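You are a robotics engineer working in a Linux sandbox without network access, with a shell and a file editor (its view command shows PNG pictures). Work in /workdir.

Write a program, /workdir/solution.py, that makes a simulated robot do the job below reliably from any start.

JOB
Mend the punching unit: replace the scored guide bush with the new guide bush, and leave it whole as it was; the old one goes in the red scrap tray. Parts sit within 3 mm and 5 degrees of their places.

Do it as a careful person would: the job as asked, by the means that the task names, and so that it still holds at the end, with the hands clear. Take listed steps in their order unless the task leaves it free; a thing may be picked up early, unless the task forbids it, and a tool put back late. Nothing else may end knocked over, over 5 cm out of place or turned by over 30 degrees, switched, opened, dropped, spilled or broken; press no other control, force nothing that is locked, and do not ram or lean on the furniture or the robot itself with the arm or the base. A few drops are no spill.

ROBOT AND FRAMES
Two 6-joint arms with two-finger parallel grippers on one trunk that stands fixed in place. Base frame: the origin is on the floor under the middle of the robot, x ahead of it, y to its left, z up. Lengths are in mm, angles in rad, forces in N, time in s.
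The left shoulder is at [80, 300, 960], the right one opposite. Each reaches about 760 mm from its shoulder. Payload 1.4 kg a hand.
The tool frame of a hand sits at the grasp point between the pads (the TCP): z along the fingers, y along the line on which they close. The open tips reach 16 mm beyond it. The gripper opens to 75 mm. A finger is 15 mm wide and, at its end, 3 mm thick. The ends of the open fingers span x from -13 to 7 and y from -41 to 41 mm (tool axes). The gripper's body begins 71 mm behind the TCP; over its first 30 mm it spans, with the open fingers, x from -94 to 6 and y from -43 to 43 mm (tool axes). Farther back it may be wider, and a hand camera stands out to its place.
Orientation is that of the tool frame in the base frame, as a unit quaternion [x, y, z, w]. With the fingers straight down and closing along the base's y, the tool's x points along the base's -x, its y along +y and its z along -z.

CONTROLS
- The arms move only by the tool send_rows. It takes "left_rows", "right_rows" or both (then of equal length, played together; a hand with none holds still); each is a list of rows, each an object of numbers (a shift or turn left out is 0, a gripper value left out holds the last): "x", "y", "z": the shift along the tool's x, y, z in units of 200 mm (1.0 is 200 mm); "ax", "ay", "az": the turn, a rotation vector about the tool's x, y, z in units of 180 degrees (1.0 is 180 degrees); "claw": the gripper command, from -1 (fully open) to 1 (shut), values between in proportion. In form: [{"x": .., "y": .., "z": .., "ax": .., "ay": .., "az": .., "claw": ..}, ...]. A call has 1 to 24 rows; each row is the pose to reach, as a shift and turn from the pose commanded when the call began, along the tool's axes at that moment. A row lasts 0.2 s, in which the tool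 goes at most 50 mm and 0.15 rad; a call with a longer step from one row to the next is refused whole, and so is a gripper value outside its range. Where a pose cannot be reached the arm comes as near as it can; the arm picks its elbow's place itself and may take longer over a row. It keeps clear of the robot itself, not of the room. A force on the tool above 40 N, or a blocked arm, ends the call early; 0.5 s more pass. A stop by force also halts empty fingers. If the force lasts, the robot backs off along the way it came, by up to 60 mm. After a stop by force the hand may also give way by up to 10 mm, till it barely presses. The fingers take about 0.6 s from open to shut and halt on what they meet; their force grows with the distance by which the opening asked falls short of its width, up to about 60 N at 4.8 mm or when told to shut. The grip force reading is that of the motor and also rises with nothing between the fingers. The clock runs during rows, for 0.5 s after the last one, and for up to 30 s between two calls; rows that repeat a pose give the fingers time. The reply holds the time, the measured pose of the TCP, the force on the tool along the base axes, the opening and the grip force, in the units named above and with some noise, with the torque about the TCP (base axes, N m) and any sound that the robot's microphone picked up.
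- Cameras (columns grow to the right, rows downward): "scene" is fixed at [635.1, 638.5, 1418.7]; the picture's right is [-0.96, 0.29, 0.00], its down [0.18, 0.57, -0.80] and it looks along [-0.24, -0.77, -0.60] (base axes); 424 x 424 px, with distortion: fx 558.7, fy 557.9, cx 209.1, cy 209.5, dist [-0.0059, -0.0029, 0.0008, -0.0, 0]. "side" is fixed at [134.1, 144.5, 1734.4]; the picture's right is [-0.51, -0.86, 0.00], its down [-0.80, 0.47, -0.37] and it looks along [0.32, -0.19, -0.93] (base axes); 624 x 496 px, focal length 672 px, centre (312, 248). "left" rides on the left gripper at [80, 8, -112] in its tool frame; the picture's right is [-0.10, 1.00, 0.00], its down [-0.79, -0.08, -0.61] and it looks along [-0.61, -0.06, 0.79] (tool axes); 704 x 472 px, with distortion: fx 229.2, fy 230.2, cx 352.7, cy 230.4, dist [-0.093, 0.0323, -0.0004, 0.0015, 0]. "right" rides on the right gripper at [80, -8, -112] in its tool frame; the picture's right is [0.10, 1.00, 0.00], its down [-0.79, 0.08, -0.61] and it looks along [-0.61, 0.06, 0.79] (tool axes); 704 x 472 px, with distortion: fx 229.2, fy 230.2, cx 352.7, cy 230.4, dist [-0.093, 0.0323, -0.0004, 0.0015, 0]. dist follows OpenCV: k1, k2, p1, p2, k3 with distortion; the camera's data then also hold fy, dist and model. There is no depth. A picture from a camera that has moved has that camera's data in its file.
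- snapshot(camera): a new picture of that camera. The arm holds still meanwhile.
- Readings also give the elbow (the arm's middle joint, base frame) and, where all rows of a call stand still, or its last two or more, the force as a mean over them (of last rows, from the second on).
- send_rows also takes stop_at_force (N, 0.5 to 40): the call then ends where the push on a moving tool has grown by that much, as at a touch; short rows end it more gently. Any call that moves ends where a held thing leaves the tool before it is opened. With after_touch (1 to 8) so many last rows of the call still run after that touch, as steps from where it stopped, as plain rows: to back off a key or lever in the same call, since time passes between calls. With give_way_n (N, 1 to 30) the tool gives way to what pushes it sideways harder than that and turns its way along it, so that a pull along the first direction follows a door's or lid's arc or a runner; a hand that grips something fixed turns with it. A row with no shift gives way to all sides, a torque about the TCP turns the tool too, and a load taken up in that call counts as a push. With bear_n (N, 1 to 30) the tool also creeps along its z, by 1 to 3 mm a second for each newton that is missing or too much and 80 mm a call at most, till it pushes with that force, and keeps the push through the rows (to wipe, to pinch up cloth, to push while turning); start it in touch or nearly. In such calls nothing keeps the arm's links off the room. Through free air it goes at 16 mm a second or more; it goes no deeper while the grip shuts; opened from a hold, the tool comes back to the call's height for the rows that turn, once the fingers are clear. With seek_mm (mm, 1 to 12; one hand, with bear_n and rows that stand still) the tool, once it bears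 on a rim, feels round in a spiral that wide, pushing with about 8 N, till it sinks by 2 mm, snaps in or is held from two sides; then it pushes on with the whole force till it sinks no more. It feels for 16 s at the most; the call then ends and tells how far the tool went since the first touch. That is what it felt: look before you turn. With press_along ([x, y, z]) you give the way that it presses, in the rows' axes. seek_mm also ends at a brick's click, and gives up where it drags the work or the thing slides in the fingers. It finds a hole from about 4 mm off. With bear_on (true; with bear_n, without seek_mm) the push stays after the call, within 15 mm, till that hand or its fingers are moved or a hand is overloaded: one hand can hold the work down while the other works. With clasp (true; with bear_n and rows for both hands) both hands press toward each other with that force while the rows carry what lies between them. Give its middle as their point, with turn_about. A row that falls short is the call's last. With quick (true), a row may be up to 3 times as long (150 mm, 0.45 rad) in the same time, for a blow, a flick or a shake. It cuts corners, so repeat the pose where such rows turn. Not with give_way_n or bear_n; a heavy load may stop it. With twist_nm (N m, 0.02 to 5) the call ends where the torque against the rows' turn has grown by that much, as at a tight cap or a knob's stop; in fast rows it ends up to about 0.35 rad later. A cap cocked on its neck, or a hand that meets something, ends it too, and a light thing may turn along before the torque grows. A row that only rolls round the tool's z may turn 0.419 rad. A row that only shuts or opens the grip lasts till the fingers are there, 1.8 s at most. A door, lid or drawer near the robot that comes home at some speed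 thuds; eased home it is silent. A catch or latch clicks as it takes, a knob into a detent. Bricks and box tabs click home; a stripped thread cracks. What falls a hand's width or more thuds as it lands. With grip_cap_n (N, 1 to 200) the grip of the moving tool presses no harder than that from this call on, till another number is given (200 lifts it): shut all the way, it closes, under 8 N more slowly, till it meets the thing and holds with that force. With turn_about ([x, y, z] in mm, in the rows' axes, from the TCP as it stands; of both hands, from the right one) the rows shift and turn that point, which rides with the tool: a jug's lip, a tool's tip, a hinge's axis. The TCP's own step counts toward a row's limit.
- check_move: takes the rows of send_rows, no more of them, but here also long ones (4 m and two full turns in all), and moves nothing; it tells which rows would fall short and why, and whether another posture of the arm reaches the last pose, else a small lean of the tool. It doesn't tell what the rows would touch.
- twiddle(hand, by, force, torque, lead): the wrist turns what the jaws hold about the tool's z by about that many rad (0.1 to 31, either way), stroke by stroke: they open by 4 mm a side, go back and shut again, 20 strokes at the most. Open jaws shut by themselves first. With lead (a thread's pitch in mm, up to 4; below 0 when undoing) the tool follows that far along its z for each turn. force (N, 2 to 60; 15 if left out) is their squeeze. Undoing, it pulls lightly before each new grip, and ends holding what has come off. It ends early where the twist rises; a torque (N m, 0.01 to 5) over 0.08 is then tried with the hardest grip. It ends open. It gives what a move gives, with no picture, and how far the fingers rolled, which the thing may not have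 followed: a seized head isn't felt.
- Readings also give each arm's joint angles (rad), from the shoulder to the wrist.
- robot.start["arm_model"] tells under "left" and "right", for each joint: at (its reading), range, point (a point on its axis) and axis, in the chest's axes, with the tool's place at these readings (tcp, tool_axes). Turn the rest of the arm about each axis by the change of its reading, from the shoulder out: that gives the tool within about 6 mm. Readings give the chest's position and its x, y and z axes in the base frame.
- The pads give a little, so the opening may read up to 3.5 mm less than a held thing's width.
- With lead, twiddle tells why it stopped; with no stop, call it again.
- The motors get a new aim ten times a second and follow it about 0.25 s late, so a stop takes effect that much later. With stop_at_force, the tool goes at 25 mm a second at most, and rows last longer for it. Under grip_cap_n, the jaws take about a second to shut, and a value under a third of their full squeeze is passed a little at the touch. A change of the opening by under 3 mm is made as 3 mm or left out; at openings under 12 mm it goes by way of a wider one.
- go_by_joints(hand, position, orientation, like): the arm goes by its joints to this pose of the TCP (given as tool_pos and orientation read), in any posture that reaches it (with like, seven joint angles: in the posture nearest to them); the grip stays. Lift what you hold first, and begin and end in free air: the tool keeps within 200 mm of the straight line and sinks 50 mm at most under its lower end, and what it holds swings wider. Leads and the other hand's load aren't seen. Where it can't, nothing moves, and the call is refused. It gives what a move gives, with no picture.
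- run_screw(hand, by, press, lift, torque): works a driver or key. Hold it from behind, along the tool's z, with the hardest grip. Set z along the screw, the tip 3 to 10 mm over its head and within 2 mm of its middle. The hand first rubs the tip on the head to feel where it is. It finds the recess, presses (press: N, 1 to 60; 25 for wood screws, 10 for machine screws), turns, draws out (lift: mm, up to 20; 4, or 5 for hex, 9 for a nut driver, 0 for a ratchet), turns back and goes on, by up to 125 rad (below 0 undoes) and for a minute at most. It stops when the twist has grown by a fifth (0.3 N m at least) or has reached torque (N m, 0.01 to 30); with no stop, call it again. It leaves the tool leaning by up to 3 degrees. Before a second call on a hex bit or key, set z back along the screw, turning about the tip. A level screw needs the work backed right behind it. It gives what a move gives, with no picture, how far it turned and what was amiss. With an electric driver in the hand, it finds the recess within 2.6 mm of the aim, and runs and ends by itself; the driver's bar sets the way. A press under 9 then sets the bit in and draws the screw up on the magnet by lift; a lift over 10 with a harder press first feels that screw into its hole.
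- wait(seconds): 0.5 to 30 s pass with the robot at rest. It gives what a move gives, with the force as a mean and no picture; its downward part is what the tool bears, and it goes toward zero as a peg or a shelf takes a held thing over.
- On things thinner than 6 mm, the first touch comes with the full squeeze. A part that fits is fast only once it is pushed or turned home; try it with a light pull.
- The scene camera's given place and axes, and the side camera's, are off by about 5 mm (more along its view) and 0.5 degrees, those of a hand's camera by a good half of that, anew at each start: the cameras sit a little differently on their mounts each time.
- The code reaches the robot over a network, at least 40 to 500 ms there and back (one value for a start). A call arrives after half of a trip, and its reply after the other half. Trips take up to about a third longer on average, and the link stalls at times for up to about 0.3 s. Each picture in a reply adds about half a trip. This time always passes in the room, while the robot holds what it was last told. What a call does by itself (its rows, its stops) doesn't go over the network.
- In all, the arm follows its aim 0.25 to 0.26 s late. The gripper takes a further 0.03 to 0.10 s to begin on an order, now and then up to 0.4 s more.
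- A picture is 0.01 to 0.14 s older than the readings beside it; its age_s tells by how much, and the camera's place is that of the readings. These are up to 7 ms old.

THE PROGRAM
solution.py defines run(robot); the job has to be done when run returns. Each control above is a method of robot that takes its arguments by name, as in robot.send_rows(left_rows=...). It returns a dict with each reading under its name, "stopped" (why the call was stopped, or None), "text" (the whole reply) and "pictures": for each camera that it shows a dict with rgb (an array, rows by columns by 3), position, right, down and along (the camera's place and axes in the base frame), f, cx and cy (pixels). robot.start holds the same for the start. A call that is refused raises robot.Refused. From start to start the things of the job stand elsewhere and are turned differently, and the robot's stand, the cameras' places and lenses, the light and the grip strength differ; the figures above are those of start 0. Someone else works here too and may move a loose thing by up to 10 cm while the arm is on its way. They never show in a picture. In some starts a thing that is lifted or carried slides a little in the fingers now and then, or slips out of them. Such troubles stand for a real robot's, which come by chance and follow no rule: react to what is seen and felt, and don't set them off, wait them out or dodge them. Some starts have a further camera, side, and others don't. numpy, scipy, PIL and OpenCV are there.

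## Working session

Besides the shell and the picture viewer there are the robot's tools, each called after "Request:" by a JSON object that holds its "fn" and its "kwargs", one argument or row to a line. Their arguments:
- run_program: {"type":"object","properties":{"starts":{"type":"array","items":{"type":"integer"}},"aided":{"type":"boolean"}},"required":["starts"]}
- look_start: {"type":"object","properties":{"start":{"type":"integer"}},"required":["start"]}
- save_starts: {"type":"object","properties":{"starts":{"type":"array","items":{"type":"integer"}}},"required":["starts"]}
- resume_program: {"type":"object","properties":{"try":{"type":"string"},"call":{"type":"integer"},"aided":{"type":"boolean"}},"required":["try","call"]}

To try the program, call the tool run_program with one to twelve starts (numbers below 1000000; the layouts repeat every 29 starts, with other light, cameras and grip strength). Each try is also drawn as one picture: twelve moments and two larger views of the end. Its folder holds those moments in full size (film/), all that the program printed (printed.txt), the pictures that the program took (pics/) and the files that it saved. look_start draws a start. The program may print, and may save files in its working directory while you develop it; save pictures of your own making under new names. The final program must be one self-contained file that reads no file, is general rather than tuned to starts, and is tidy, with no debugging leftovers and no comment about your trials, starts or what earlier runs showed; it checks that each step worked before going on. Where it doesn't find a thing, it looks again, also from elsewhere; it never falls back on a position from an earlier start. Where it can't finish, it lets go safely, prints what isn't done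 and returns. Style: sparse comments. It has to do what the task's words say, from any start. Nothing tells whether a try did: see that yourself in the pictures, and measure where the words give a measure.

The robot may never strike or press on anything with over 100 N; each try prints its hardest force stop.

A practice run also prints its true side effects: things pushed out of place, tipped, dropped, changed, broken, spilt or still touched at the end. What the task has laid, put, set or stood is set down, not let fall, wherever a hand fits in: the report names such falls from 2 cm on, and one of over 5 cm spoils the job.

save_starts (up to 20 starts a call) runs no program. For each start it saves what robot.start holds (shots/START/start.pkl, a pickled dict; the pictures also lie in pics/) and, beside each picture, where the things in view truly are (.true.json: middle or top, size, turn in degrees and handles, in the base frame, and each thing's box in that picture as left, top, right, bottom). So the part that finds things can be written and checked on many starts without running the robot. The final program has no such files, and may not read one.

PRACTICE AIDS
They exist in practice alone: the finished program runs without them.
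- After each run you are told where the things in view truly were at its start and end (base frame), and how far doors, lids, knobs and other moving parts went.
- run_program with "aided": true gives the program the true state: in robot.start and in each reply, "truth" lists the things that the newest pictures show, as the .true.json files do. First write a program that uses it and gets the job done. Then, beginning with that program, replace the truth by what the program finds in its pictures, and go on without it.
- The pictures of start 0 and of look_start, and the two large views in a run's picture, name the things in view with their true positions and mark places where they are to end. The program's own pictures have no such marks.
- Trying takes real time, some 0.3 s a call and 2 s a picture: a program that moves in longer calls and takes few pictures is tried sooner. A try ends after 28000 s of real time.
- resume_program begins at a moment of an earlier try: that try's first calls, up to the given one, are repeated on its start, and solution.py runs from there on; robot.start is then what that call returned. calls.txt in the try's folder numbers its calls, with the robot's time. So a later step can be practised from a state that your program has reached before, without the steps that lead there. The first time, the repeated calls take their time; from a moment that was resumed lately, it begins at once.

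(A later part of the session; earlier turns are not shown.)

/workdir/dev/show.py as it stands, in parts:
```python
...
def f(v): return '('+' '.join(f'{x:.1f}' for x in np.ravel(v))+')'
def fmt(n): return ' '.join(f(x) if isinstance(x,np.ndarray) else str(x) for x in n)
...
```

```bash
cd /workdir && cat dev/p4_job.py
```

```text
SEAT, SPIGOT, BORE, MOUTH = vec(0, 0, 44), vec(0, 0, 92), vec(0, 0, 46), vec(0, 0, 99)
# Places to put a part aside: on the frame, or on the bench before it.
SITES = [vec(0, y, TOP) for y in (105, 118, 80, 55)] + [vec(-80, y, 0) for y in (60, 0, 120)]
OUTLOOKS = [vec(x, y, 0) for x, y in ((0, 0), (30, -150), (0, 150), (110, 50), (-80, -60), (0, -280), (0, 300))]
# Where the pads meet the waist of a part that lies.
PAD = vec(-1, 0, 7)


def grip_pose(shape, base, heading, pitch):
    R = lean(heading, pitch)
    x = 1 + 4 * np.sin(pitch)
    return base + Z * (shape.level + (7 - x) * np.sin(pitch)) - R @ vec(x, 0, 16), R


def in_unit(part):
    return part.upright() and norm(part.p[:2]) < 3


class Finder:
    """Keeps track of where everything is."""

    def __init__(self, robot):
        self.frame, self.block, self.tray = Thing("frame", FRAME), Thing("tool block", BLOCK), Thing("scrap tray", TRAY)
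        self.old, self.new = Thing("scored bush", OLD_BUSH, SEAT), Thing("new bush", NEW_BUSH, SEAT)
        self.spring, self.punch = Thing("spring", SPRING, SPIGOT), Thing("punch", PUNCH, BORE)
        self.things = [self.frame, self.block, self.tray, self.old, self.new, self.spring, self.punch]
        self.frame.p, self.old.p, self.spring.p, self.punch.p = np.zeros(3), SEAT, SPIGOT, BORE
        self.hands = [Hand(robot, side, self.things) for side in ("left", "right")]
        self.hand = None
        robot.job = self  #D

    def others(self, part):
        return [thing for thing in self.things if thing is not part and thing.p is not None]

    def ground(self, P, part, margin=0):
        """The height of whatever lies under each point, the part itself left out."""
        return np.max([(thing.aside(P) < margin) * (TRAY_FLOOR if thing is self.tray else thing.top())
                       for thing in self.others(part)], 0)

    def find_unit(self):
        for pitch, swing in ((25, 0), (40, 0), (25, 25), (25, -25), (10, 0)):
            sightings = []
            for hand in [self.hand] if self.hand else self.hands:
                hand.stand_by(rad(swing), rad(pitch))
            for hand in [self.hand] if self.hand else self.hands:
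                pic = hand.snapshot()
                hand.place(pic, np.zeros(10))
                hand.note(pic, 'lookout')  #D
                fit = seek_unit(pic, lambda P: behind_hand(pic.eye, (P - pic.tcp) @ pic.axes, hand.gap))
                if fit:
                    middle = pic.on_level(pic.project(fit.p + fit.R @ (60 * Z)), BENCH + 60)[0]
                    sightings.append((fit.count * fit.share, bearing(fit.R[:, 0]), *middle[:2], BENCH))
            if sightings:
                place = vec(*max(sightings)[1:])
                self.hand = self.hand or min(self.hands, key=lambda hand: norm(hand.shoulder - place[1:]))
                self.hand.settle(place)
                return
        raise Trouble("the punching unit was not found")

    def view(self, target, short=140, height=290):
        hand = self.hand
        heading = hand.heading(target)
        hand.travel(target * (1, 1, 0) + turn(heading) @ vec(-short, 0, height), lean(heading, rad(15)))
        return hand.look()

    def look(self):
        """A look; if the frame isn't made out, it is sought from higher up and then all over the bench."""
        hand = self.hand
        pic = hand.look()
        if not pic.placed:
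            pose = hand.planned()
            if not self.view(np.zeros(3)).placed:
                self.find_unit()
                self.view(np.zeros(3))
            hand.travel(*pose)
            pic = hand.look()
        return pic

    def spot(self, thing, pic, reach=15, centre=None):
        fit = seek(pic, thing.shape, thing.p if centre is None else centre, reach, self.hand.hider(pic, thing), thing.R)
        if fit:
            thing.R, thing.p = fit.R, fit.p
        return fit is not None

    def find(self, *things):
        """Looks from one place after another until all these things are seen standing on the bench."""
        targets, missing = [thing.p for thing in things if thing.p is not None], list(things)
        for target in targets + OUTLOOKS:
            pic = self.view(target)
            if pic.placed:
                missing = [thing for thing in missing if not self.spot(thing, pic, 320, vec(0, 120 if thing is self.tray else -40, 0))]
            if not missing:
                return
        raise Trouble("not found: " + ", ".join(thing.name for thing in missing))

    def sees(self, part, pic):
        return pic.placed if in_unit(part) else self.spot(part, pic, 6 if part.p[2] > 1 else 15)

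    def head_lift(self, pic):
        """How far the punch's head stands above its collar."""
        punch = self.punch
        return slid(pic, HEAD, punch.R, punch.p + 90 * punch.R[:, 2], (-2, 22))

    def check(self, part):
        """Makes sure that the part has stayed as it was left."""
        pic = self.hand.look()
        if in_unit(part):
            there = abs(self.head_lift(pic) if part is self.punch else slid(pic, part.shape, I3, part.p, (-8, 20), self.hand.hider(pic, part))) < 2.5
        else:
            there = self.spot(part, pic, 6)
        if not there:
            raise Astray(f"the {part.name} has not stayed in its place")

    def recover(self, part):
        """Finds a part that fell or was moved, however it lies."""
        last, shape = part.waist(), BARE_PUNCH if part is self.punch else part.whole
        if self.inspect(part, shape, last):
            return
        for target in [last] + OUTLOOKS:
            pic, tried = self.view(target), []
            found = resting(pic, shape, (0, shape.lying), grid(target * (1, 1, 0), 200, 6), lambda P: self.ground(P, part), self.hand.hider(pic, part), 2)
            for score, R, p in found:
                middle = p + R[:, 2] * shape.high / 2
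                if score > 0.4 and len(tried) < 2 and all(norm(middle - other) > 40 for other in tried):
                    pic.log['notes'].append(('far', round(score, 2), middle))  #D
                    tried.append(middle)
                    if self.inspect(part, shape, middle):
                        return
        raise Trouble(f"the {part.name} was not found again")

    def inspect(self, part, shape, middle):
        """Looks for the part from close by, in any tilt, and in the holes that it fits."""
        pic = self.view(middle, 30, self.ground(middle, part) + shape.high + 55)
        hidden = self.hand.hider(pic, part)
        holes = [part.home + z * Z for z in range(56)] + [self.block.p + 6 * Z] * (part is self.punch)
        fit = seek_fallen(pic, shape, middle, lambda P: self.ground(P, part), np.array(holes), hidden)
        if fit is None:
            return False
        R, p = fit.R, fit.p
        if part is self.punch:
            collar = slid(pic, COLLAR, R, p, (0, 81), hidden)
            if collar == np.inf:
                raise Trouble("the collar has come off the punch")
            part.shape = punch_shape(collar)
        if R[2, 2] > 0.97:
            R, p = I3, part.home if norm(p - part.home) < 3 else p
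            if part is self.punch and p is not BORE:
                p = p + collar * fit.R[:, 2]
                part.shape, p[2] = COLLAR, self.ground(p + 10 * X, part)
        elif part is self.spring and R[:, 2] @ (p + 17 * R[:, 2] - part.waist()) < 0:
            # Its ends look alike; what topples points away from where it stood.
            R, p = R @ rot(X * np.pi), p + shape.high * R[:, 2]
        part.R, part.p = R, p
        LOG.append(('found', part.name, p, R[:, 2], part.shape.waist))  #D
        return True


class Handler(Finder):
    """Grips, carries and sets down the parts."""

    def opening(self, part):
        return 2 * part.shape.radius + (22 if part.upright() else 17)

    def grip(self, part, heading, pitch):
        if part.upright():
            return grip_pose(part.shape, part.p, heading, pitch)
        axis = part.R[:, 2]
        R = lean(bearing(axis * (axis @ turn(heading)[:, 0])), pitch)
        return part.waist() - R @ PAD, R

    def strain(self, part, p, R, lift):
        """The cost of a pose for the open hand: little room round it, or no reach there or higher up."""
        if not (self.hand.reaches(p, R) and self.hand.reaches(p + lift * Z, R)):
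            return 1000
        P = hand_points(self.opening(part)) @ R.T + p
        low = P[:, 2].min()
        room = min([15, low + 10] + [thing.gap_to(P).min() for thing in self.others(part) if thing.top() > low + 1])
        return 0.3 * (15 - room) ** 2 + 20 * max(0, 1 - room)

    def best_way(self, part, shape, base, lift, pitch):
        """(cost, heading) for holding the part upright at base."""
        ways = []
        for swing in range(-60, 61, 15):
            heading = self.hand.heading(base) + rad(swing)
            p, R = grip_pose(shape, base, heading, pitch)
            edges = shape.rims[::6, :3] + base
            edges = edges[edges[:, 2] > p[2] - 45]
            hidden = np.any([thing.hides(p + R @ self.hand.cam_t + 10 * Z, edges) for thing in self.others(part)], 0).mean()
            ways.append((self.strain(part, p, R, lift) + 0.15 * abs(swing) + 25 * hidden, heading))
        return min(ways)

    def free_sites(self, part, radius):
        return [site for site in SITES if self.ground(site, part, radius + 4) < site[2] + 1]

    def close_in(self, part, heading, pitch):
        """Brings the open fingers down round the part, by sight."""
        hand = self.hand
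        for _ in range(3):
            p, R = self.grip(part, heading, pitch)
            hand.move(p + 14 * Z, R)
            if not self.sees(part, hand.look()):
                raise Astray(f"the {part.name} is not where it was")
            p, R = self.grip(part, heading, pitch)
            hand.move(p + 9 * Z, R)
            hand.descend(p, R)
            pic = hand.look()
            self.sees(part, pic)
            miss = (self.grip(part, heading, pitch)[0] - pic.tcp) @ turn(heading)
            if norm(miss / (2.4, 3, 2.2)) < 1:
                break
        return norm(miss / ((3.5, 4, 3) if part.upright() else (6, 6, 6))) < 1

    def grasp(self, part, heading, pitch):
        hand, planned = self.hand, part.p
        hand.travel(*self.grip(part, heading, pitch), self.opening(part))
        if self.sees(part, self.look()) and norm(part.p - planned) < 12 and self.close_in(part, heading, pitch):
            hand.jaws(0)
            if abs(hand.gap + 1 - 2 * part.shape.radius) < 2.5:
                return self.take_hold(part)
            hand.jaws(self.opening(part))
        raise Astray(f"the {part.name} could not be gripped")

    def take_hold(self, part):
        """The jaws centre the part and square it up."""
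        hand = self.hand
        pic = hand.look()
        waist = (part.waist() - pic.tcp) @ pic.axes * (1, 0, 1)
        axis = part.R[:, 2] @ pic.axes
        part.shape, part.in_R = part.whole, rot(Y * np.arctan2(axis[0], axis[2]))
        part.in_p = waist - part.shape.waist * part.in_R[:, 2]
        part.width, hand.held = hand.gap, part
        hand.place(pic, hand.state)

    def pick(self, part, goal, lift, liked):
        """Grips a standing part with a lean that also suits the goal."""
        plans = []
        for pitch in rad(np.arange(10, 46, 4)):
            cost, heading = self.best_way(part, part.shape, part.p, lift, pitch)
            cost += self.best_way(part, part.whole, goal, lift if goal[2] > 10 or part is self.punch else 5, pitch)[0]
            plans.append((cost + 0.4 * abs(np.degrees(pitch) - liked), heading, pitch))
        LOG.append(('plan', part.name, min(plans)))  #D
        self.grasp(part, *min(plans)[1:])

    def way_to(self, base, lift):
        part = self.hand.held
        return self.best_way(part, part.shape, base, lift, self.hand.upright_pitch())[1]

    def watch(self):
        """A look that also finds how the held part sits in the fingers."""
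        hand, part = self.hand, self.hand.held
        pic = self.look() if hand.foot()[2] > self.ground(hand.foot(), part) + 15 else hand.look()
        hidden = hand.hider(pic, part)
        fit = fit_pose(pic, part.shape.outline, part.R, part.p, spread((2, 2, 0.1), (0.5, 0.5, 0.01)), None, hidden)
        pic.log['notes'].append(('held', round(fit.share, 2), fit.count, (fit.p - part.p).round(1), np.degrees(fit.x[3:]).round(1)))  #D
        fit.R = part.R
        if fit.share < 0.66 or norm(fit.p - part.p) > 2.4:
            other = seek_slid(pic, part, hidden)
            pic.log['notes'].append(('slid', round(other.share, 2), other.count, (other.p - part.p).round(1), np.degrees(rotvec(other.R @ part.R.T)).round(1)))  #D
            fit = other if other.share > fit.share - 0.02 else fit
        if fit.share > 0.6:
            part.in_R, part.in_p = pic.axes.T @ fit.R, pic.axes.T @ (fit.p - pic.tcp)
            hand.place(pic, hand.state)
        return pic

    def carry(self, base, heading, gain=0.5):
        hand = self.hand
        R = hand.eased(*hand.carry_pose(base, heading))
        hand.move(base - R @ hand.held.in_p, R, gain=gain)

    def lift(self):
        """Draws the held part straight up until it is clear of what it stood in."""
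        hand = self.hand
        base, heading = hand.foot(), bearing(np.cross(hand.planned()[1][:, 1], Z))
        height = max(self.ground(base, hand.held, 8) + 17, base[2] + 5)
        for z in np.linspace(base[2], height, int((height - base[2]) / 30) + 2)[1:]:
            self.carry(vec(*base[:2], z), heading)
        self.watch()

    def bring(self, base, heading, holder=None):
        """Carries the part to 12 mm above base, which is given from the holder's place if there is one."""
        hand = self.hand
        for _ in range(3):
            hand.travel(*hand.carry_pose(base + (holder.p if holder else 0), heading))
            pic = self.watch()
            if holder and not self.spot(holder, pic):
                self.find(holder)
                continue
            goal = base + (holder.p if holder else 0)
            self.carry(goal + 16 * Z, heading)
            self.carry(goal + 12 * Z, heading)
            return goal
        raise Trouble(f"the {holder.name} was lost from sight")

    def set_down(self, p, R):
        """Lowers the hand to about this pose, until the part bears on what is under it, and lets go."""
        hand = self.hand
        hand.move(p + 4 * Z, R)
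        for _ in range(8):
            z = hand.pose()[0][2]
            hand.bear(vec(*p[:2], z), R, -2.2 * Z, 3)
            if hand.pose()[0][2] > z - 0.8 and z < p[2] + 3:
                break
        self.release()

    def stand(self, base, heading):
        part = self.hand.held
        self.set_down(*self.hand.carry_pose(base, heading))
        part.R, part.p = I3, vec(*part.p[:2], base[2])

    def release(self):
        hand, part = self.hand, self.hand.held
        hand.look()
        hand.relax()
        hand.held = None
        hand.jaws(self.opening(part))

    def put_aside(self, site):
        heading = self.way_to(site, 40)
        self.stand(self.bring(site, heading), heading)

    def pick_fallen(self, part, ends):
        """Grips a part that lies so that the hand can put it at one of the ends (site, tilt, cost); gives that end and the hand's pose."""
        hand, axis, plans = self.hand, part.R[:, 2], []
        for way, pitch in product((1, -1), rad(np.arange(-45, 46, 6))):
            heading = bearing(way * axis)
            first = self.strain(part, *self.grip(part, heading, pitch), 30) + 40 * (pitch - 0.25) ** 2
            swung = (heading - hand.heading(part.p) + np.pi) % (2 * np.pi) - np.pi
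            for (site, tilt, cost), swing in product(ends, rad(np.arange(-105, 106, 15))):
                end = pitch + way * (np.arccos(axis[2]) - tilt)
                # A hanging punch can only be seen, and so be threaded, with the camera under the hand.
                if first < 1000 and -1.1 < end < 1.6 and abs(swing - swung) < 2.6 and not (site is BORE and way < 0):
                    # What is laid down again is best left across the arm.
                    cost += 40 * abs(np.cos(swing)) if tilt > 1 else 8 * abs(swing)
                    plans.append((first + cost + 12 * end ** 2 + 5 * abs(swing - swung), heading, pitch, site, tilt, hand.heading(site) + swing, end))
        best = 900, None
        for cost, heading, pitch, site, tilt, *ending in sorted(plans, key=lambda plan: plan[0]):
            if cost < best[0]:
                R = lean(*ending)
                p = site + Z * ((part.whole.waist * Z - part.whole.hull) @ rot(Y * tilt)[2]).max() - R @ PAD
                cost += self.strain(part, p, R, 105 if site is BORE else 30)
                best = (cost, (heading, pitch, site, p, R)) if cost < best[0] else best
        if best[1] is None:
            raise Trouble(f"the {part.name} lies where it can't be gripped")
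        heading, pitch, site, p, R = best[1]
        LOG.append(('turn', part.name, round(best[0]), round(np.degrees(heading - hand.heading(part.p))), round(np.degrees(pitch)), site, round(np.degrees(bearing(np.cross(R[:, 1], Z)) - hand.heading(site))), round(np.degrees(np.arctan2(-R[2, 0], -R[2, 2])))))  #D
        self.grasp(part, heading, pitch)
        return site, p, R

    def lay(self, p, R):
        """Takes a part that lay to where the hand has this pose, and sets it down."""
        hand, part = self.hand, self.hand.held
        hand.travel(p, R)
        hand.look()
        hand.move(p + 12 * Z, R)
        hand.look()
        self.set_down(p, R)
        hand.rise(part.shape.high)
        self.recover(part)


class Job(Handler):
    def rub(self, mouth, heading, depth, firming):
        """Slides the part lightly to and fro on the rim, along the jaws' line where the grip is stiff, until it is in by depth."""
        hand, axes = self.hand, turn(heading)
        self.carry(mouth + 6 * Z, heading)
        self.watch()
        for height in (4, 2, 0):
            self.carry(mouth + height * Z, heading, 0.5 if height else 0)
        hand.bear(*hand.carry_pose(mouth, heading), -1.8 * Z, 2)
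        strokes, outward = {1: 1.5, -1: 1.5}, 0.0
        for k in range(44):
            out, _, z = (hand.foot() - mouth) @ axes
            LOG.append(('rub', k, (hand.foot() - mouth) @ axes))  #D
            if z < -depth or abs(out) > 7:
                break
            way, sunk = (-1) ** k, max(0, -z - depth + 2.2)
            lane = 0 if sunk else -(1.2 + k / 12) * np.sin(0.4 * k)
            outward = 0.7 * outward if sunk else np.clip(outward + 0.1 * (lane - out), -1.2, 1.2)
            force = axes @ vec(outward + 0.12 * lane, way * strokes[way], -1.8 - 0.8 * sunk - min(firming * k, 4))
            hand.bear(*hand.carry_pose(mouth + z * Z, heading), force)
            swing = way * (hand.foot() - mouth) @ axes[:, 1]
            strokes[way] = np.clip(strokes[way] + np.clip(0.16 * (4 - swing), -1, 0.5), 0.5, 3.5)
        return z < 1.8 - depth

    def wring(self, height, angle, pace, force, most):
        """Twists the part to and fro in the seat under a growing pull or push until its foot is at this height."""
        hand, way = self.hand, np.sign(force)
        heading, force, heights = bearing(np.cross(hand.planned()[1][:, 1], Z)), abs(force), []
        for k in range(80):
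            z = hand.foot()[2]
            LOG.append(('wring', k, hand.foot(), force))  #D
            heights.append(way * z)
            if way * (z - height) > 0 or k > 30 and heights[-1] < heights[-16] + 1:
                break
            hand.bear(*hand.carry_pose(z * Z, heading + rad(angle) * (-1) ** k), way * force * Z, 6)
            force = np.clip(force + np.clip(0.6 * (pace - way * (hand.foot()[2] - z)), -4, 1.5), 3, most)
            if k % 4 == 3:
                hand.look()
        return way * (z - height) > 0

    def insert(self, part, mouth, depth, firming):
        hand = self.hand
        self.pick(part, part.home, 50, 18)
        heading = self.way_to(part.home, 50)
        entered = in_unit(part) and part.p[2] < mouth[2] - depth
        for _ in range(3):
            if not entered:
                hand.relax()
                self.lift()
                self.bring(mouth, heading)
                entered = self.rub(mouth, heading, depth, firming)
        if not entered:
            hand.relax()
            self.lift()
            return self.put_aside(self.free_sites(part, part.shape.radius)[0])
        home = self.wring(part.home[2] + 1.5, 8, 3, -4, 24)
        hand.bear(*hand.carry_pose(part.home, heading), -14 * Z)
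        self.release()
        part.R, part.p = I3, part.home
        if not home:
            raise Astray(f"the {part.name} would not go home")

    def thread(self, mouth, heading, holder=None):
        """Dips the hanging punch at one spot after another until its tip enters the hole."""
        hand, punch = self.hand, self.punch
        for k in range(4 if holder else 14):
            spot = mouth + turn(2.4 * k) @ X * 0.6 * np.sqrt(k)
            self.carry(spot + 8 * Z, heading, 0.25)
            self.carry(spot + 6 * Z, heading)
            pic = self.watch() if holder else hand.look()
            if holder and self.spot(holder, pic, 4):
                spot, mouth = spot + holder.p - mouth * (1, 1, 0), holder.p + mouth * Z
            for height in (4, 2, 0, -2, -7):
                self.carry(spot + height * Z, heading, 0.5 if height > 0 else 0)
            if self.tip_depth(mouth) > 1.8:
                self.carry(vec(*punch.p[:2], mouth[2] - 15), heading, 0)
                if self.tip_depth(mouth) > 6:
                    return True
            self.carry(spot + 12 * Z, heading, 0.25)
        return False

    def tip_depth(self, mouth):
        lift = self.head_lift(self.hand.look())
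        return mouth[2] - self.punch.p[2] - lift

    def lower_collar(self, base, heading):
        hand = self.hand
        for z in np.linspace(hand.foot()[2], base[2] + 8, 4)[1:]:
            self.carry(vec(*base[:2], z), heading, 0.3)
        hand.look()
        self.stand(base, heading)

    def park_punch(self):
        punch, block = self.punch, self.block
        self.pick(punch, block.p - 50 * Z, 105, 20)
        self.lift()
        for _ in range(5):
            heading = self.way_to(block.p - 50 * Z, 105)
            if self.thread(self.bring(BLOCK.high * Z, heading, block), heading, block):
                self.lower_collar(block.p - 50 * Z, heading)
                punch.shape, punch.p = COLLAR, block.p + BLOCK.high * Z
                return
        raise Trouble("the punch would not go into the tool block")

    def park_spring(self):
        site = self.free_sites(self.spring, SPRING.radius)[0]
        self.pick(self.spring, site, 35, 20)
        self.lift()
        self.put_aside(site)

    def scrap_old(self):
        hand, old, tray = self.hand, self.old, self.tray
        inward = tray.R.T @ turn(hand.heading(tray.p)) @ -X
        spot = tray.R @ np.clip(60 * inward, (-30, -18, 0), (30, 18, 0)) + TRAY_FLOOR * Z
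        self.pick(old, tray.p + spot, 60, 14)
        if in_unit(old) and not self.wring(TOP + 2, 19, 1.5, 5, 14):
            self.release()
            raise Astray("the scored bush would not come out")
        hand.relax()
        self.lift()
        heading = self.way_to(tray.p + spot, 5)
        self.stand(self.bring(spot, heading, tray), heading)

    def fit_new(self):
        self.insert(self.new, TOP * Z, 7, 0)

    def refit_spring(self):
        self.insert(self.spring, MOUTH, 4, 0.2)

    def refit_punch(self):
        self.pick(self.punch, BORE, 105, 20)
        self.lift()
        self.lower_punch(self.way_to(BORE, 105))

    def lower_punch(self, heading):
        hand, top = self.hand, self.spring.top()
        for _ in range(4):
            self.bring(top * Z, heading)
            self.watch()
            hand.descend(*hand.carry_pose((top + 2) * Z, heading))
            self.carry(MOUTH + 14 * Z, heading)
            if self.thread(MOUTH, heading):
                self.lower_collar(BORE, heading)
                self.punch.p = BORE
                return
            self.lift()
        raise Trouble("the punch would not go into the bush")

    def raise_fallen(self, part):
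        """Stands up a part that lies, or else lays it down where that can be done. The scored bush may lie in the tray."""
        shape = part.whole
        ends = [(site, shape.lying, 200) for site in self.free_sites(part, shape.high * 0.8) if site[2] == 0]
        if part is self.old:
            self.find(self.tray)
            ends = [(self.tray.p + TRAY_FLOOR * Z, tilt, 0) for tilt in (0, shape.lying)]
        elif part is self.punch:
            ends.append((BORE, 0, 0))
        else:
            ends += [(site, rad(tilt), 2 * tilt) for site in self.free_sites(part, shape.radius) for tilt in (0, 8)]
        site, p, R = self.pick_fallen(part, ends)
        if site is BORE:
            self.lower_punch(bearing(np.cross(R[:, 1], Z)))
        else:
            self.lay(p, R)

    def see_to(self, part, step, done):
        """Repeats a step, and finds and picks up the part if it went astray, until it is seen where it belongs."""
        for _ in range(8):
            try:
                step() if part.upright() else self.raise_fallen(part)
                self.check(part)
            except Astray as astray:
                LOG.append(('astray', str(astray)))  #D
                self.recover(part)
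            if done(part):
                return
        raise Trouble(f"the {part.name} could not be put in its place")

    def work(self):
        def aside(part):
            return norm(part.waist()[:2]) > 40 and (part is self.spring or self.frame.aside(part.waist()) > 0)

        def scrapped(part):
            return self.tray.aside(part.waist()) < -8 and part.waist()[2] < 55

        def home(part):
            return norm(part.p - part.home) < 0.1

        self.find_unit()
        self.find(self.new, self.block, self.tray)
        self.see_to(self.punch, self.park_punch, aside)
        self.see_to(self.spring, self.park_spring, aside)
        self.see_to(self.old, self.scrap_old, scrapped)
        self.see_to(self.new, self.fit_new, home)
        self.see_to(self.spring, self.refit_spring, home)
        self.see_to(self.punch, self.refit_punch, home)
        self.view(np.zeros(3))


def run(robot):
    robot = Tape(robot)  #D
    try:
        job = Job(robot)
        job.work()
    except Trouble as trouble:
        print("Not done:", trouble)
    finally:  #D
        pickle.dump(LOG, open('log.pkl', 'wb')); robot.save()  #D
```

```bash
cd /workdir && cat dev/show.py dev/tape.py dev/build.py dev/lib.py; ls; ls dev
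```

```text
exec(open('/workdir/dev/lib.py').read())
NAME={'punch':('spring collar',85),'spring':('stripper spring',17),'scored bush':('scored guide bush',27.5),'new bush':('guide bush',27.5)}
def f(v): return '('+' '.join(f'{x:.1f}' for x in np.ravel(v))+')'
def fmt(n): return ' '.join(f(x) if isinstance(x,np.ndarray) else str(x) for x in n)
run=sys.argv[1]; a,b=(int(sys.argv[2]),int(sys.argv[3])) if len(sys.argv)>3 else (0,9999); sends='s' in sys.argv[4:]
k=-1; T={}; call=0
for l in load(run):
    if l[0]=='send':
        call+=1
        if sends and a<=k<b: r=l[2]; s=l[1]; print(f"      c{call} n{l[7]} t{r['clock']:.0f} tcp{f(l[5][0])} lag{f(vec(*r[s+'_tool_pos'])-l[3])} F{f(r[s+'_ft_force'])} Mz{r[s+'_moment'][2]} g{r[s+'_finger_gap']} {r['stopped'] or ''}", l[6] and list(l[6]) or '')
        elif l[2]['stopped'] or 'out of reach' in l[2]['text']:
            if a<=k<b: print('   STOP',call,l[2]['stopped'],[x for x in l[2]['text'].split('\n') if 'reach' in x])
    elif l[0]=='look':
        k+=1; call+=1; T=truth(l,T); d=l[4]
        if not a<=k<b: continue
        t=f"{k} c{call} {l[1]} {d['share']:.2f}/{d['count']} tcp{f(d['tcp'])} g{d['gap']:.1f}"
        if d['held']:
            R,p=d['things'][d['held']]; t+=f" part{f(p)} tilt{f(np.degrees(R[:2,2]))}"
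            n,h=NAME[d['held']]
            if n in truth(l) and 'punching unit frame' in T: t+=f" err{f(p+R[:,2]*h-toW(T,n)[0])} T{T[n].get('tilt')}"
        print(t,'|'.join(fmt(n) for n in d['notes']))
    elif l[0] in('rub','wring'):
        if a<=k<b: print(f(l[2])+(f'F{l[3]:.0f}' if l[0]=='wring' else ''),end=' ')
    elif l[0] not in('mount',) and a<=k<b: print('  ',fmt(l[:2]),*[f(np.r_[x[0],np.degrees(x[1:])]) if l[0]=='plan' else x for x in l[2:]])


SHAPES={k:v for k,v in globals().items() if isinstance(v,(Round,Box))}
def freeze(job):
    if job is None or job.hand is None: return None
    name={id(v):k for k,v in SHAPES.items()}
    def th(t): d=dict(t.__dict__); d['shape']=name.get(id(t.shape)) or t.shape.waist-5; del d['whole'],d['home']; return d
    def ha(h):
        d={k:v for k,v in h.__dict__.items() if k not in('robot','things','arm')}
        d['held']=h.held and job.things.index(h.held); d['mount']=dict(h.mount.__dict__); return d
    return pickle.dumps(([th(t) for t in job.things],[ha(h) for h in job.hands],job.hands.index(job.hand)))
def restore(robot,run,n):
    start,calls,states=pickle.load(open(f'/workdir/runs/{run}/tape.pkl','rb'))
    robot.start=start; job=Job(robot); robot.job=job
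    things,hands,k=pickle.loads(states[n])
    for t,d in zip(job.things,things): t.__dict__.update(d); t.shape=SHAPES[d['shape']] if isinstance(d['shape'],str) else punch_shape(d['shape'])
    for h,d in zip(job.hands,hands):
        h.mount.__dict__.update(d.pop('mount')); h.__dict__.update(d); h.held=None if d['held'] is None else job.things[d['held']]
    job.hand=job.hands[k]
    return job
class Tape:
    def __init__(self,robot):
        self.robot,self.calls,self.states,self.job=robot,[],[],None
        self.start,self.Refused=robot.start,robot.Refused
    def __getattr__(self,name):
        def call(**kw):
            self.states.append(freeze(self.job))
            r=getattr(self.robot,name)(**kw)
            self.calls.append(name); return r
        return call
    def save(self):
        self.states.append(freeze(self.job)); pickle.dump((self.start,self.calls,self.states),open('tape.pkl','wb'))
import sys,re
parts=['p1_core','p2_shapes','p3_hand','p4_job']
if sys.argv[1]!='final': parts=parts+['tape']+sys.argv[2:]
s=''.join(open(f'/workdir/dev/{p}.py').read() for p in parts)
if sys.argv[1]=='final':
    s=''.join(l for l in s.splitlines(True) if not l.rstrip().endswith('#D'))
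    s=re.sub(r'\n{4,}','\n\n\n',s)
open('/workdir/solution.py','w').write(s); compile(s,'solution.py','exec'); print(len(s.splitlines()),'lines')
import sys,pickle,time,glob
exec(''.join(open(f'/workdir/dev/{p}.py').read() for p in ('p1_core','p2_shapes','p3_hand')))
np.set_printoptions(precision=1,suppress=True,linewidth=200)
def load(run):
    return pickle.load(open(f'/workdir/runs/{run}/log.pkl','rb'))
def looks(run): return [l for l in load(run) if l[0]=='look']
def picture(l):
    d=l[4]; pic=Picture(l[2]['pictures'][d['side']]); pic.R,pic.t,pic.tcp,pic.axes,pic.eye=d['R'],d['t'],d['tcp'],d['axes'],d['eye']; pic.gap=d['gap']; return pic
def truth(l,known=None):
    T=dict(known or {}); T.update({t['name']:t for t in l[2].get('truth',[])}); return T
def toW(T,name):
    fr=T['punching unit frame']; yaw=rad(fr['yaw']+90); O=vec(*fr['centre'])-turn(yaw)@vec(0,55.5,41)
    return turn(-yaw)@(vec(*T[name]['centre'])-O),rad(T[name]['yaw']-fr['yaw'])
def crop(pic,C,w,S=400,label='',marks=()):
    c=pic.project(C); k=S/w*((C-pic.t)@pic.R[:,2])/230
    M=np.array([[-k,0,S/2+k*c[0]],[0,-k,S/2+k*c[1]]])
    a=cv2.warpAffine(pic.img,M,(S,S),flags=cv2.INTER_CUBIC); a=(255*(a.clip(0,255)/max(1,np.percentile(a,99.7))).clip(0,1)**0.8).astype(np.uint8).copy()
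    for P in marks:
        for u in pic.project(P)@M[:,:2].T+M[:,2]: cv2.circle(a,(int(u[0]),int(u[1])),1,(0,255,255),-1)
    cv2.putText(a,label,(4,16),0,.5,(0,255,255),1); return a
def sheet(ims,n=4):
    while len(ims)%n: ims.append(ims[0]*0)
    cv2.imwrite('/tmp/v.png',np.vstack([np.hstack(ims[i:i+n]) for i in range(0,len(ims),n)])[...,::-1])
dev
pics
runs
shots
show_truth.py
solution.py
start0
an1.py
an10.py
an11.py
an12.py
an13.py
an14.py
an15.py
an16.py
an17.py
an2.py
an3.py
an4.py
an5.py
an6.py
an7.py
an8.py
an9.py
base.py
build.py
cal.py
e1.py
e2.py
e3.py
e4.py
e5.py
full.py
h0.py
h1.py
kin.py
lag.py
lay.py
lib.py
old
ov.py
p1_core.py
p2_shapes.py
p3_hand.py
p4_job.py
peck.py
pics.py
s1.py
sheet.py
sheet2.py
show.py
slides.py
state136.pkl
tape.py
tr.py
tw.py
v1.py
v2.py
v3.py
vis0.py
x1.py
x2.py
x3.py
x4.py
x5.py
```

```bash
cd /workdir && python3 - <<'E'
import re
p='dev/show.py'; s=open(p).read()
s=s.replace("""print('  ',fmt(l[:2]),*[f(np.r_[x[0],np.degrees(x[1:])]) if l[0]=='plan' else x for x in l[2:]])""","""print('  ',fmt(l[:2]),*[f(np.r_[x[0],np.degrees(x[1:])]) if l[0]=='plan' else f(x) if isinstance(x,np.ndarray) else x for x in l[2:]])""")
open(p,'w').write(s)
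E
python3 dev/build.py dev; cat dev/tr.py dev/full.py dev/pics.py
```

```text
1467 lines
exec(open('/workdir/dev/lib.py').read())
run=sys.argv[1]; a,b=int(sys.argv[2]),int(sys.argv[3]); names=sys.argv[4].split(',')
T={}
for k,l in enumerate(looks(run)):
    T=truth(l,T)
    if a<=k<b:
        now=truth(l)
        print(k,l[1],*[f"{n}:{toW(T,n)[0]} t{T[n].get('tilt')}" for n in now if any(n.startswith(x) for x in names)])
exec(open('/workdir/dev/lib.py').read())
ims=[]
for a in sys.argv[1:]:
    run,idx=a.split(':'); L=looks(run)
    for i in map(int,idx.split(',')):
        pic=picture(L[i]); im=pic.img[::-1,::-1].clip(0,255); im=(255*(im/np.percentile(im,99.5)).clip(0,1)**.8).astype(np.uint8)[60:].copy()
        cv2.putText(im,f'{run[-9:]} {i} {L[i][1]}',(4,16),0,.5,(0,255,255),1); ims.append(im)
sheet(ims,min(2,len(ims)))
exec(open('/workdir/dev/lib.py').read())
L=looks(sys.argv[1]); w=float(sys.argv[3]); C=sys.argv[4] if len(sys.argv)>4 else 'tcp'; ims=[]
for i in map(int,sys.argv[2].split(',')):
    pic=picture(L[i]); c=pic.tcp+Z*float(C[3:] or 0) if C.startswith('tcp') else vec(*map(float,C.split(',')))
    ims.append(crop(pic,c,w,380,f'{i} {L[i][1]}'))
sheet(ims,min(4,len(ims)))
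```

Request:
{"fn": "run_program", "kwargs": {
  "starts": [16,27,28,25],
  "aided": true
}}

```text
start 16: the program ran to its end; ended at 365 s after 272 calls; force stops 0; side effects: none; picture: runs/025_start16/film.png
truly, at the start (base frame, mm): guide bush middle [395.0, -313.0, 767.0], turned 91.0 degrees; stripper spring middle [483.0, -172.0, 849.0], turned -90.0 degrees; spring collar middle [483.0, -172.0, 871.0], turned -90.0 degrees; headed punch middle [483.0, -172.0, 838.0], turned -90.0 degrees; scored guide bush middle [483.0, -172.0, 811.0], turned -90.0 degrees; red scrap tray top [473.0, 50.0, 744.0], turned -90.0 degrees; blue plug gauge middle [425.0, 247.0, 773.0], turned -90.0 degrees; green plug gauge middle [449.0, 203.0, 773.0], turned -90.0 degrees; white plug gauge middle [473.0, 247.0, 773.0], turned -90.0 degrees; tool block middle [471.0, -293.0, 755.0], turned -94.0 degrees; stamped bracket middle [417.0, 420.0, 751.0], turned -90.0 degrees; red plug gauge middle [497.0, 203.0, 773.0], turned -90.0 degrees; gauge block middle [473.0, 225.0, 751.0], turned -90.0 degrees; yellow plug gauge middle [521.0, 247.0, 773.0], turned -90.0 degrees; punching unit frame middle [483.0, -116.0, 781.0], turned -90.0 degrees; scrap tray middle [473.0, 50.0, 754.0], turned -90.0 degrees
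truly, at the end (base frame, mm): guide bush middle [483.0, -172.0, 812.0], turned 109.0 degrees; stripper spring middle [483.0, -172.0, 849.0], turned -91.0 degrees; spring collar middle [483.0, -172.0, 871.0], turned -89.0 degrees; headed punch middle [483.0, -172.0, 838.0], turned -89.0 degrees; scored guide bush middle [444.0, 31.0, 771.0], turned -65.0 degrees; red scrap tray top [473.0, 50.0, 744.0], turned -90.0 degrees; punching unit frame middle [483.0, -117.0, 781.0], turned -90.0 degrees; blue plug gauge middle [425.0, 247.0, 773.0], turned -90.0 degrees; tool block middle [471.0, -293.0, 755.0], turned -94.0 degrees; green plug gauge middle [449.0, 203.0, 773.0], turned -90.0 degrees; white plug gauge middle [473.0, 247.0, 773.0], turned -90.0 degrees; stamped bracket middle [417.0, 420.0, 751.0], turned -90.0 degrees; red plug gauge middle [497.0, 203.0, 773.0], turned -90.0 degrees; gauge block middle [473.0, 225.0, 751.0], turned -90.0 degrees; yellow plug gauge middle [521.0, 247.0, 773.0], turned -90.0 degrees; scrap tray middle [473.0, 50.0, 754.0], turned -90.0 degrees

start 27: the program ran to its end; ended at 428 s after 306 calls; force stops 0; side effects: none; picture: runs/025_start27/film.png
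truly, at the start (base frame, mm): guide bush middle [527.0, 255.0, 767.0], turned -63.0 degrees; stripper spring middle [463.0, 220.0, 849.0], turned -45.0 degrees; spring collar middle [463.0, 220.0, 871.0], turned -45.0 degrees; headed punch middle [463.0, 220.0, 838.0], turned -45.0 degrees; scored guide bush middle [463.0, 220.0, 811.0], turned -45.0 degrees; red scrap tray top [299.0, 370.0, 744.0], turned -45.0 degrees; scrap tray middle [299.0, 370.0, 754.0], turned -45.0 degrees; punching unit frame middle [424.0, 259.0, 781.0], turned -45.0 degrees; door middle [228.0, -511.0, 999.0], turned to 0.0 degrees (shut 0.0, open 100.0); green plug gauge middle [174.0, 461.0, 773.0], turned -45.0 degrees; red plug gauge middle [208.0, 495.0, 773.0], turned -45.0 degrees; blue plug gauge middle [126.0, 475.0, 773.0], turned -45.0 degrees; white plug gauge middle [160.0, 509.0, 773.0], turned -45.0 degrees; gauge block middle [175.0, 494.0, 751.0], turned -45.0 degrees; yellow plug gauge middle [194.0, 543.0, 773.0], turned -45.0 degrees; tool block middle [515.0, 140.0, 755.0], turned -45.0 degrees
truly, at the end (base frame, mm): guide bush middle [463.0, 219.0, 811.0], turned -87.0 degrees; stripper spring middle [463.0, 219.0, 849.0], turned -46.0 degrees; spring collar middle [464.0, 220.0, 871.0], turned -28.0 degrees; headed punch middle [463.0, 220.0, 838.0], turned -31.0 degrees; scored guide bush middle [261.0, 361.0, 771.0], turned -19.0 degrees; red scrap tray top [299.0, 370.0, 744.0], turned -45.0 degrees; door middle [228.0, -511.0, 999.0], turned to 0.0 degrees (shut 0.0, open 100.0); punching unit frame middle [424.0, 259.0, 781.0], turned -45.0 degrees; scrap tray middle [299.0, 370.0, 754.0], turned -45.0 degrees; tool block middle [515.0, 140.0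, 755.0], turned -45.0 degrees; green plug gauge middle [174.0, 461.0, 773.0], turned -45.0 degrees; leaflet middle [619.0, 355.0, 873.0], turned -45.0 degrees; red plug gauge middle [208.0, 495.0, 773.0], turned -45.0 degrees; blue plug gauge middle [126.0, 475.0, 773.0], turned -45.0 degrees; gauge block middle [175.0, 494.0, 751.0], turned -45.0 degrees; yellow plug gauge middle [194.0, 543.0, 773.0], turned -45.0 degrees
truly, parts that move: door turns from 0 (shut) to 100 (open) degrees: 0 at the start, 0 to 0 on the way, 0 at the end

start 28: the program ran to its end; ended at 365 s after 293 calls; force stops 0; side effects: none; picture: runs/025_start28/film.png
truly, at the start (base frame, mm): guide bush middle [363.0, -137.0, 767.0], turned 87.0 degrees; stripper spring middle [483.0, -122.0, 849.0], turned -90.0 degrees; spring collar middle [483.0, -122.0, 871.0], turned -90.0 degrees; headed punch middle [483.0, -122.0, 838.0], turned -90.0 degrees; scored guide bush middle [483.0, -122.0, 811.0], turned -90.0 degrees; red scrap tray top [473.0, 100.0, 744.0], turned -90.0 degrees; blue plug gauge middle [425.0, 297.0, 773.0], turned -90.0 degrees; green plug gauge middle [449.0, 253.0, 773.0], turned -90.0 degrees; white plug gauge middle [473.0, 297.0, 773.0], turned -90.0 degrees; red plug gauge middle [497.0, 253.0, 773.0], turned -90.0 degrees; punching unit frame middle [483.0, -66.0, 781.0], turned -90.0 degrees; gauge block middle [473.0, 275.0, 751.0], turned -90.0 degrees; tool block middle [463.0, -215.0, 755.0], turned -90.0 degrees; yellow plug gauge middle [521.0, 297.0, 773.0], turned -90.0 degrees; stamped bracket middle [417.0, 470.0, 751.0], turned -90.0 degrees; scrap tray middle [473.0, 100.0, 754.0], turned -90.0 degrees
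truly, at the end (base frame, mm): guide bush middle [483.0, -122.0, 811.0], turned 84.0 degrees; stripper spring middle [483.0, -123.0, 849.0], turned -89.0 degrees; spring collar middle [482.0, -122.0, 871.0], turned -86.0 degrees; headed punch middle [483.0, -122.0, 838.0], turned -85.0 degrees; scored guide bush middle [442.0, 80.0, 771.0], turned -61.0 degrees; red scrap tray top [473.0, 100.0, 744.0], turned -90.0 degrees; blue plug gauge middle [425.0, 297.0, 773.0], turned -90.0 degrees; tool block middle [463.0, -216.0, 755.0], turned -90.0 degrees; punching unit frame middle [483.0, -67.0, 781.0], turned -90.0 degrees; green plug gauge middle [449.0, 253.0, 773.0], turned -90.0 degrees; white plug gauge middle [473.0, 297.0, 773.0], turned -90.0 degrees; red plug gauge middle [497.0, 253.0, 773.0], turned -90.0 degrees; gauge block middle [473.0, 275.0, 751.0], turned -90.0 degrees; yellow plug gauge middle [521.0, 297.0, 773.0], turned -90.0 degrees; stamped bracket middle [417.0, 470.0, 751.0], turned -90.0 degrees; scrap tray middle [473.0, 100.0, 754.0], turned -90.0 degrees

start 25: the program ran to its end; ended at 473 s after 309 calls; force stops 0; side effects: none; picture: runs/025_start25/film.png
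truly, at the start (base frame, mm): guide bush middle [417.0, -249.0, 767.0], turned 159.0 degrees; stripper spring middle [483.0, -122.0, 849.0], turned -90.0 degrees; spring collar middle [483.0, -122.0, 871.0], turned -90.0 degrees; headed punch middle [483.0, -122.0, 838.0], turned -90.0 degrees; scored guide bush middle [483.0, -122.0, 811.0], turned -90.0 degrees; red scrap tray top [473.0, 100.0, 744.0], turned -90.0 degrees; blue plug gauge middle [425.0, 297.0, 773.0], turned -90.0 degrees; green plug gauge middle [449.0, 253.0, 773.0], turned -90.0 degrees; white plug gauge middle [473.0, 297.0, 773.0], turned -90.0 degrees; red plug gauge middle [497.0, 253.0, 773.0], turned -90.0 degrees; gauge block middle [473.0, 275.0, 751.0], turned -90.0 degrees; tool block middle [493.0, -249.0, 755.0], turned -96.0 degrees; yellow plug gauge middle [521.0, 297.0, 773.0], turned -90.0 degrees; punching unit frame middle [483.0, -66.0, 781.0], turned -90.0 degrees; stamped bracket middle [417.0, 470.0, 751.0], turned -90.0 degrees; scrap tray middle [473.0, 100.0, 754.0], turned -90.0 degrees
truly, at the end (base frame, mm): guide bush middle [483.0, -122.0, 811.0], turned 175.0 degrees; stripper spring middle [483.0, -123.0, 849.0], turned -90.0 degrees; spring collar middle [482.0, -122.0, 871.0], turned -88.0 degrees; headed punch middle [482.0, -122.0, 838.0], turned -90.0 degrees; scored guide bush middle [443.0, 82.0, 771.0], turned -67.0 degrees; red scrap tray top [473.0, 100.0, 744.0], turned -90.0 degrees; punching unit frame middle [483.0, -66.0, 781.0], turned -90.0 degrees; blue plug gauge middle [425.0, 297.0, 773.0], turned -90.0 degrees; tool block middle [493.0, -249.0, 755.0], turned -96.0 degrees; green plug gauge middle [449.0, 253.0, 773.0], turned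 -90.0 degrees; white plug gauge middle [473.0, 297.0, 773.0], turned -90.0 degrees; red plug gauge middle [497.0, 253.0, 773.0], turned -90.0 degrees; gauge block middle [473.0, 275.0, 751.0], turned -90.0 degrees; yellow plug gauge middle [521.0, 297.0, 773.0], turned -90.0 degrees; stamped bracket middle [417.0, 470.0, 751.0], turned -90.0 degrees; leaflet middle [691.0, -82.0, 873.0], turned -90.0 degrees
```

```bash
cd /workdir && mkdir -p dev/old/ctx7a && cp dev/p[1-4]_*.py dev/tape.py dev/old/ctx7a/; for s in 16 27 28 25; do echo == $s; cat runs/025_start$s/printed.txt | head -5; python3 dev/show.py 025_start$s | grep -E "astray|found|drop|STOP|plan|slid" | cut -c1-200; done
```

```text
== 16
   plan punch (15.1 16.0 18.0)
   plan spring (27.4 16.6 18.0)
19 c64 <genexpr> 0.94/310 tcp(-4.9 -2.5 140.8) g30.0 part(-2.0 -1.6 113.6) tilt(0.3 0.1) err(0.1 -0.1 4.6) T1 held 0.42 47 (-0.4 0.1 0.0) (-0.4 0.6 0.0)|slid 0.93 111 (-0.0 0.2 -4.7) (0.6 -1.9 0.0)
20 c67 <genexpr> 0.98/241 tcp(-2.1 102.0 132.0) g30.0 part(-0.1 102.8 100.0) tilt(-0.3 0.6) err(-0.1 -0.5 3.0) T0 held 0.44 53 (-1.6 -1.0 -0.0) (0.5 -0.5 0.0)|slid 0.86 105 (0.1 0.1 -3.2) (0.4 -0.7 0.
   plan scored bush (14.3 16.5 14.0)
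   plan new bush (14.3 -2.5 18.0)
   plan spring (26.6 28.7 18.0)
   plan punch (17.4 0.7 18.0)
== 27
   plan punch (19.6 -57.8 18.0)
   plan spring (27.4 -58.0 18.0)
   plan scored bush (14.3 -57.8 14.0)
(2.1 -4.3 72.2)F7 (3.0 -13.8 87.9)F3 35 c125 <genexpr> 0.97/169 tcp(-4.0 -8.1 156.3) g35.1 part(-2.8 -9.8 97.5) tilt(0.8 0.0) err(1.8 -3.0 -1.0) T5 held 0.82 126 (-2.0 1.4 -0.0) (1.0 1.5 -0.0)|slid 0.
   plan new bush (18.1 -36.4 14.0)
   plan spring (26.6 -47.2 18.0)
   plan punch (20.5 -46.7 18.0)
65 c266 <genexpr> 0.74/97 tcp(0.7 2.3 239.6) g31.8 part(0.4 1.2 140.9) tilt(-0.0 -0.2) err(-3.2 2.6 0.9) T1 held 0.74 175 (2.7 -3.4 -0.1) (-0.8 -0.1 -0.0)|slid 0.52 128 (2.8 -3.4 1.2) (-2.8 -1.7 -0.0)
== 28
   plan punch (15.1 22.9 18.0)
   plan spring (27.4 23.3 18.0)
   plan scored bush (17.5 23.1 22.0)
   plan new bush (14.3 28.6 18.0)
   plan spring (28.2 34.3 22.0)
   plan punch (17.4 11.0 18.0)
== 25
   plan punch (15.1 23.7 18.0)
   plan spring (27.4 24.0 18.0)
   plan scored bush (15.9 23.8 18.0)
   plan new bush (14.3 9.0 18.0)
   plan spring (26.6 35.1 18.0)
   plan punch (17.4 6.4 18.0)
```

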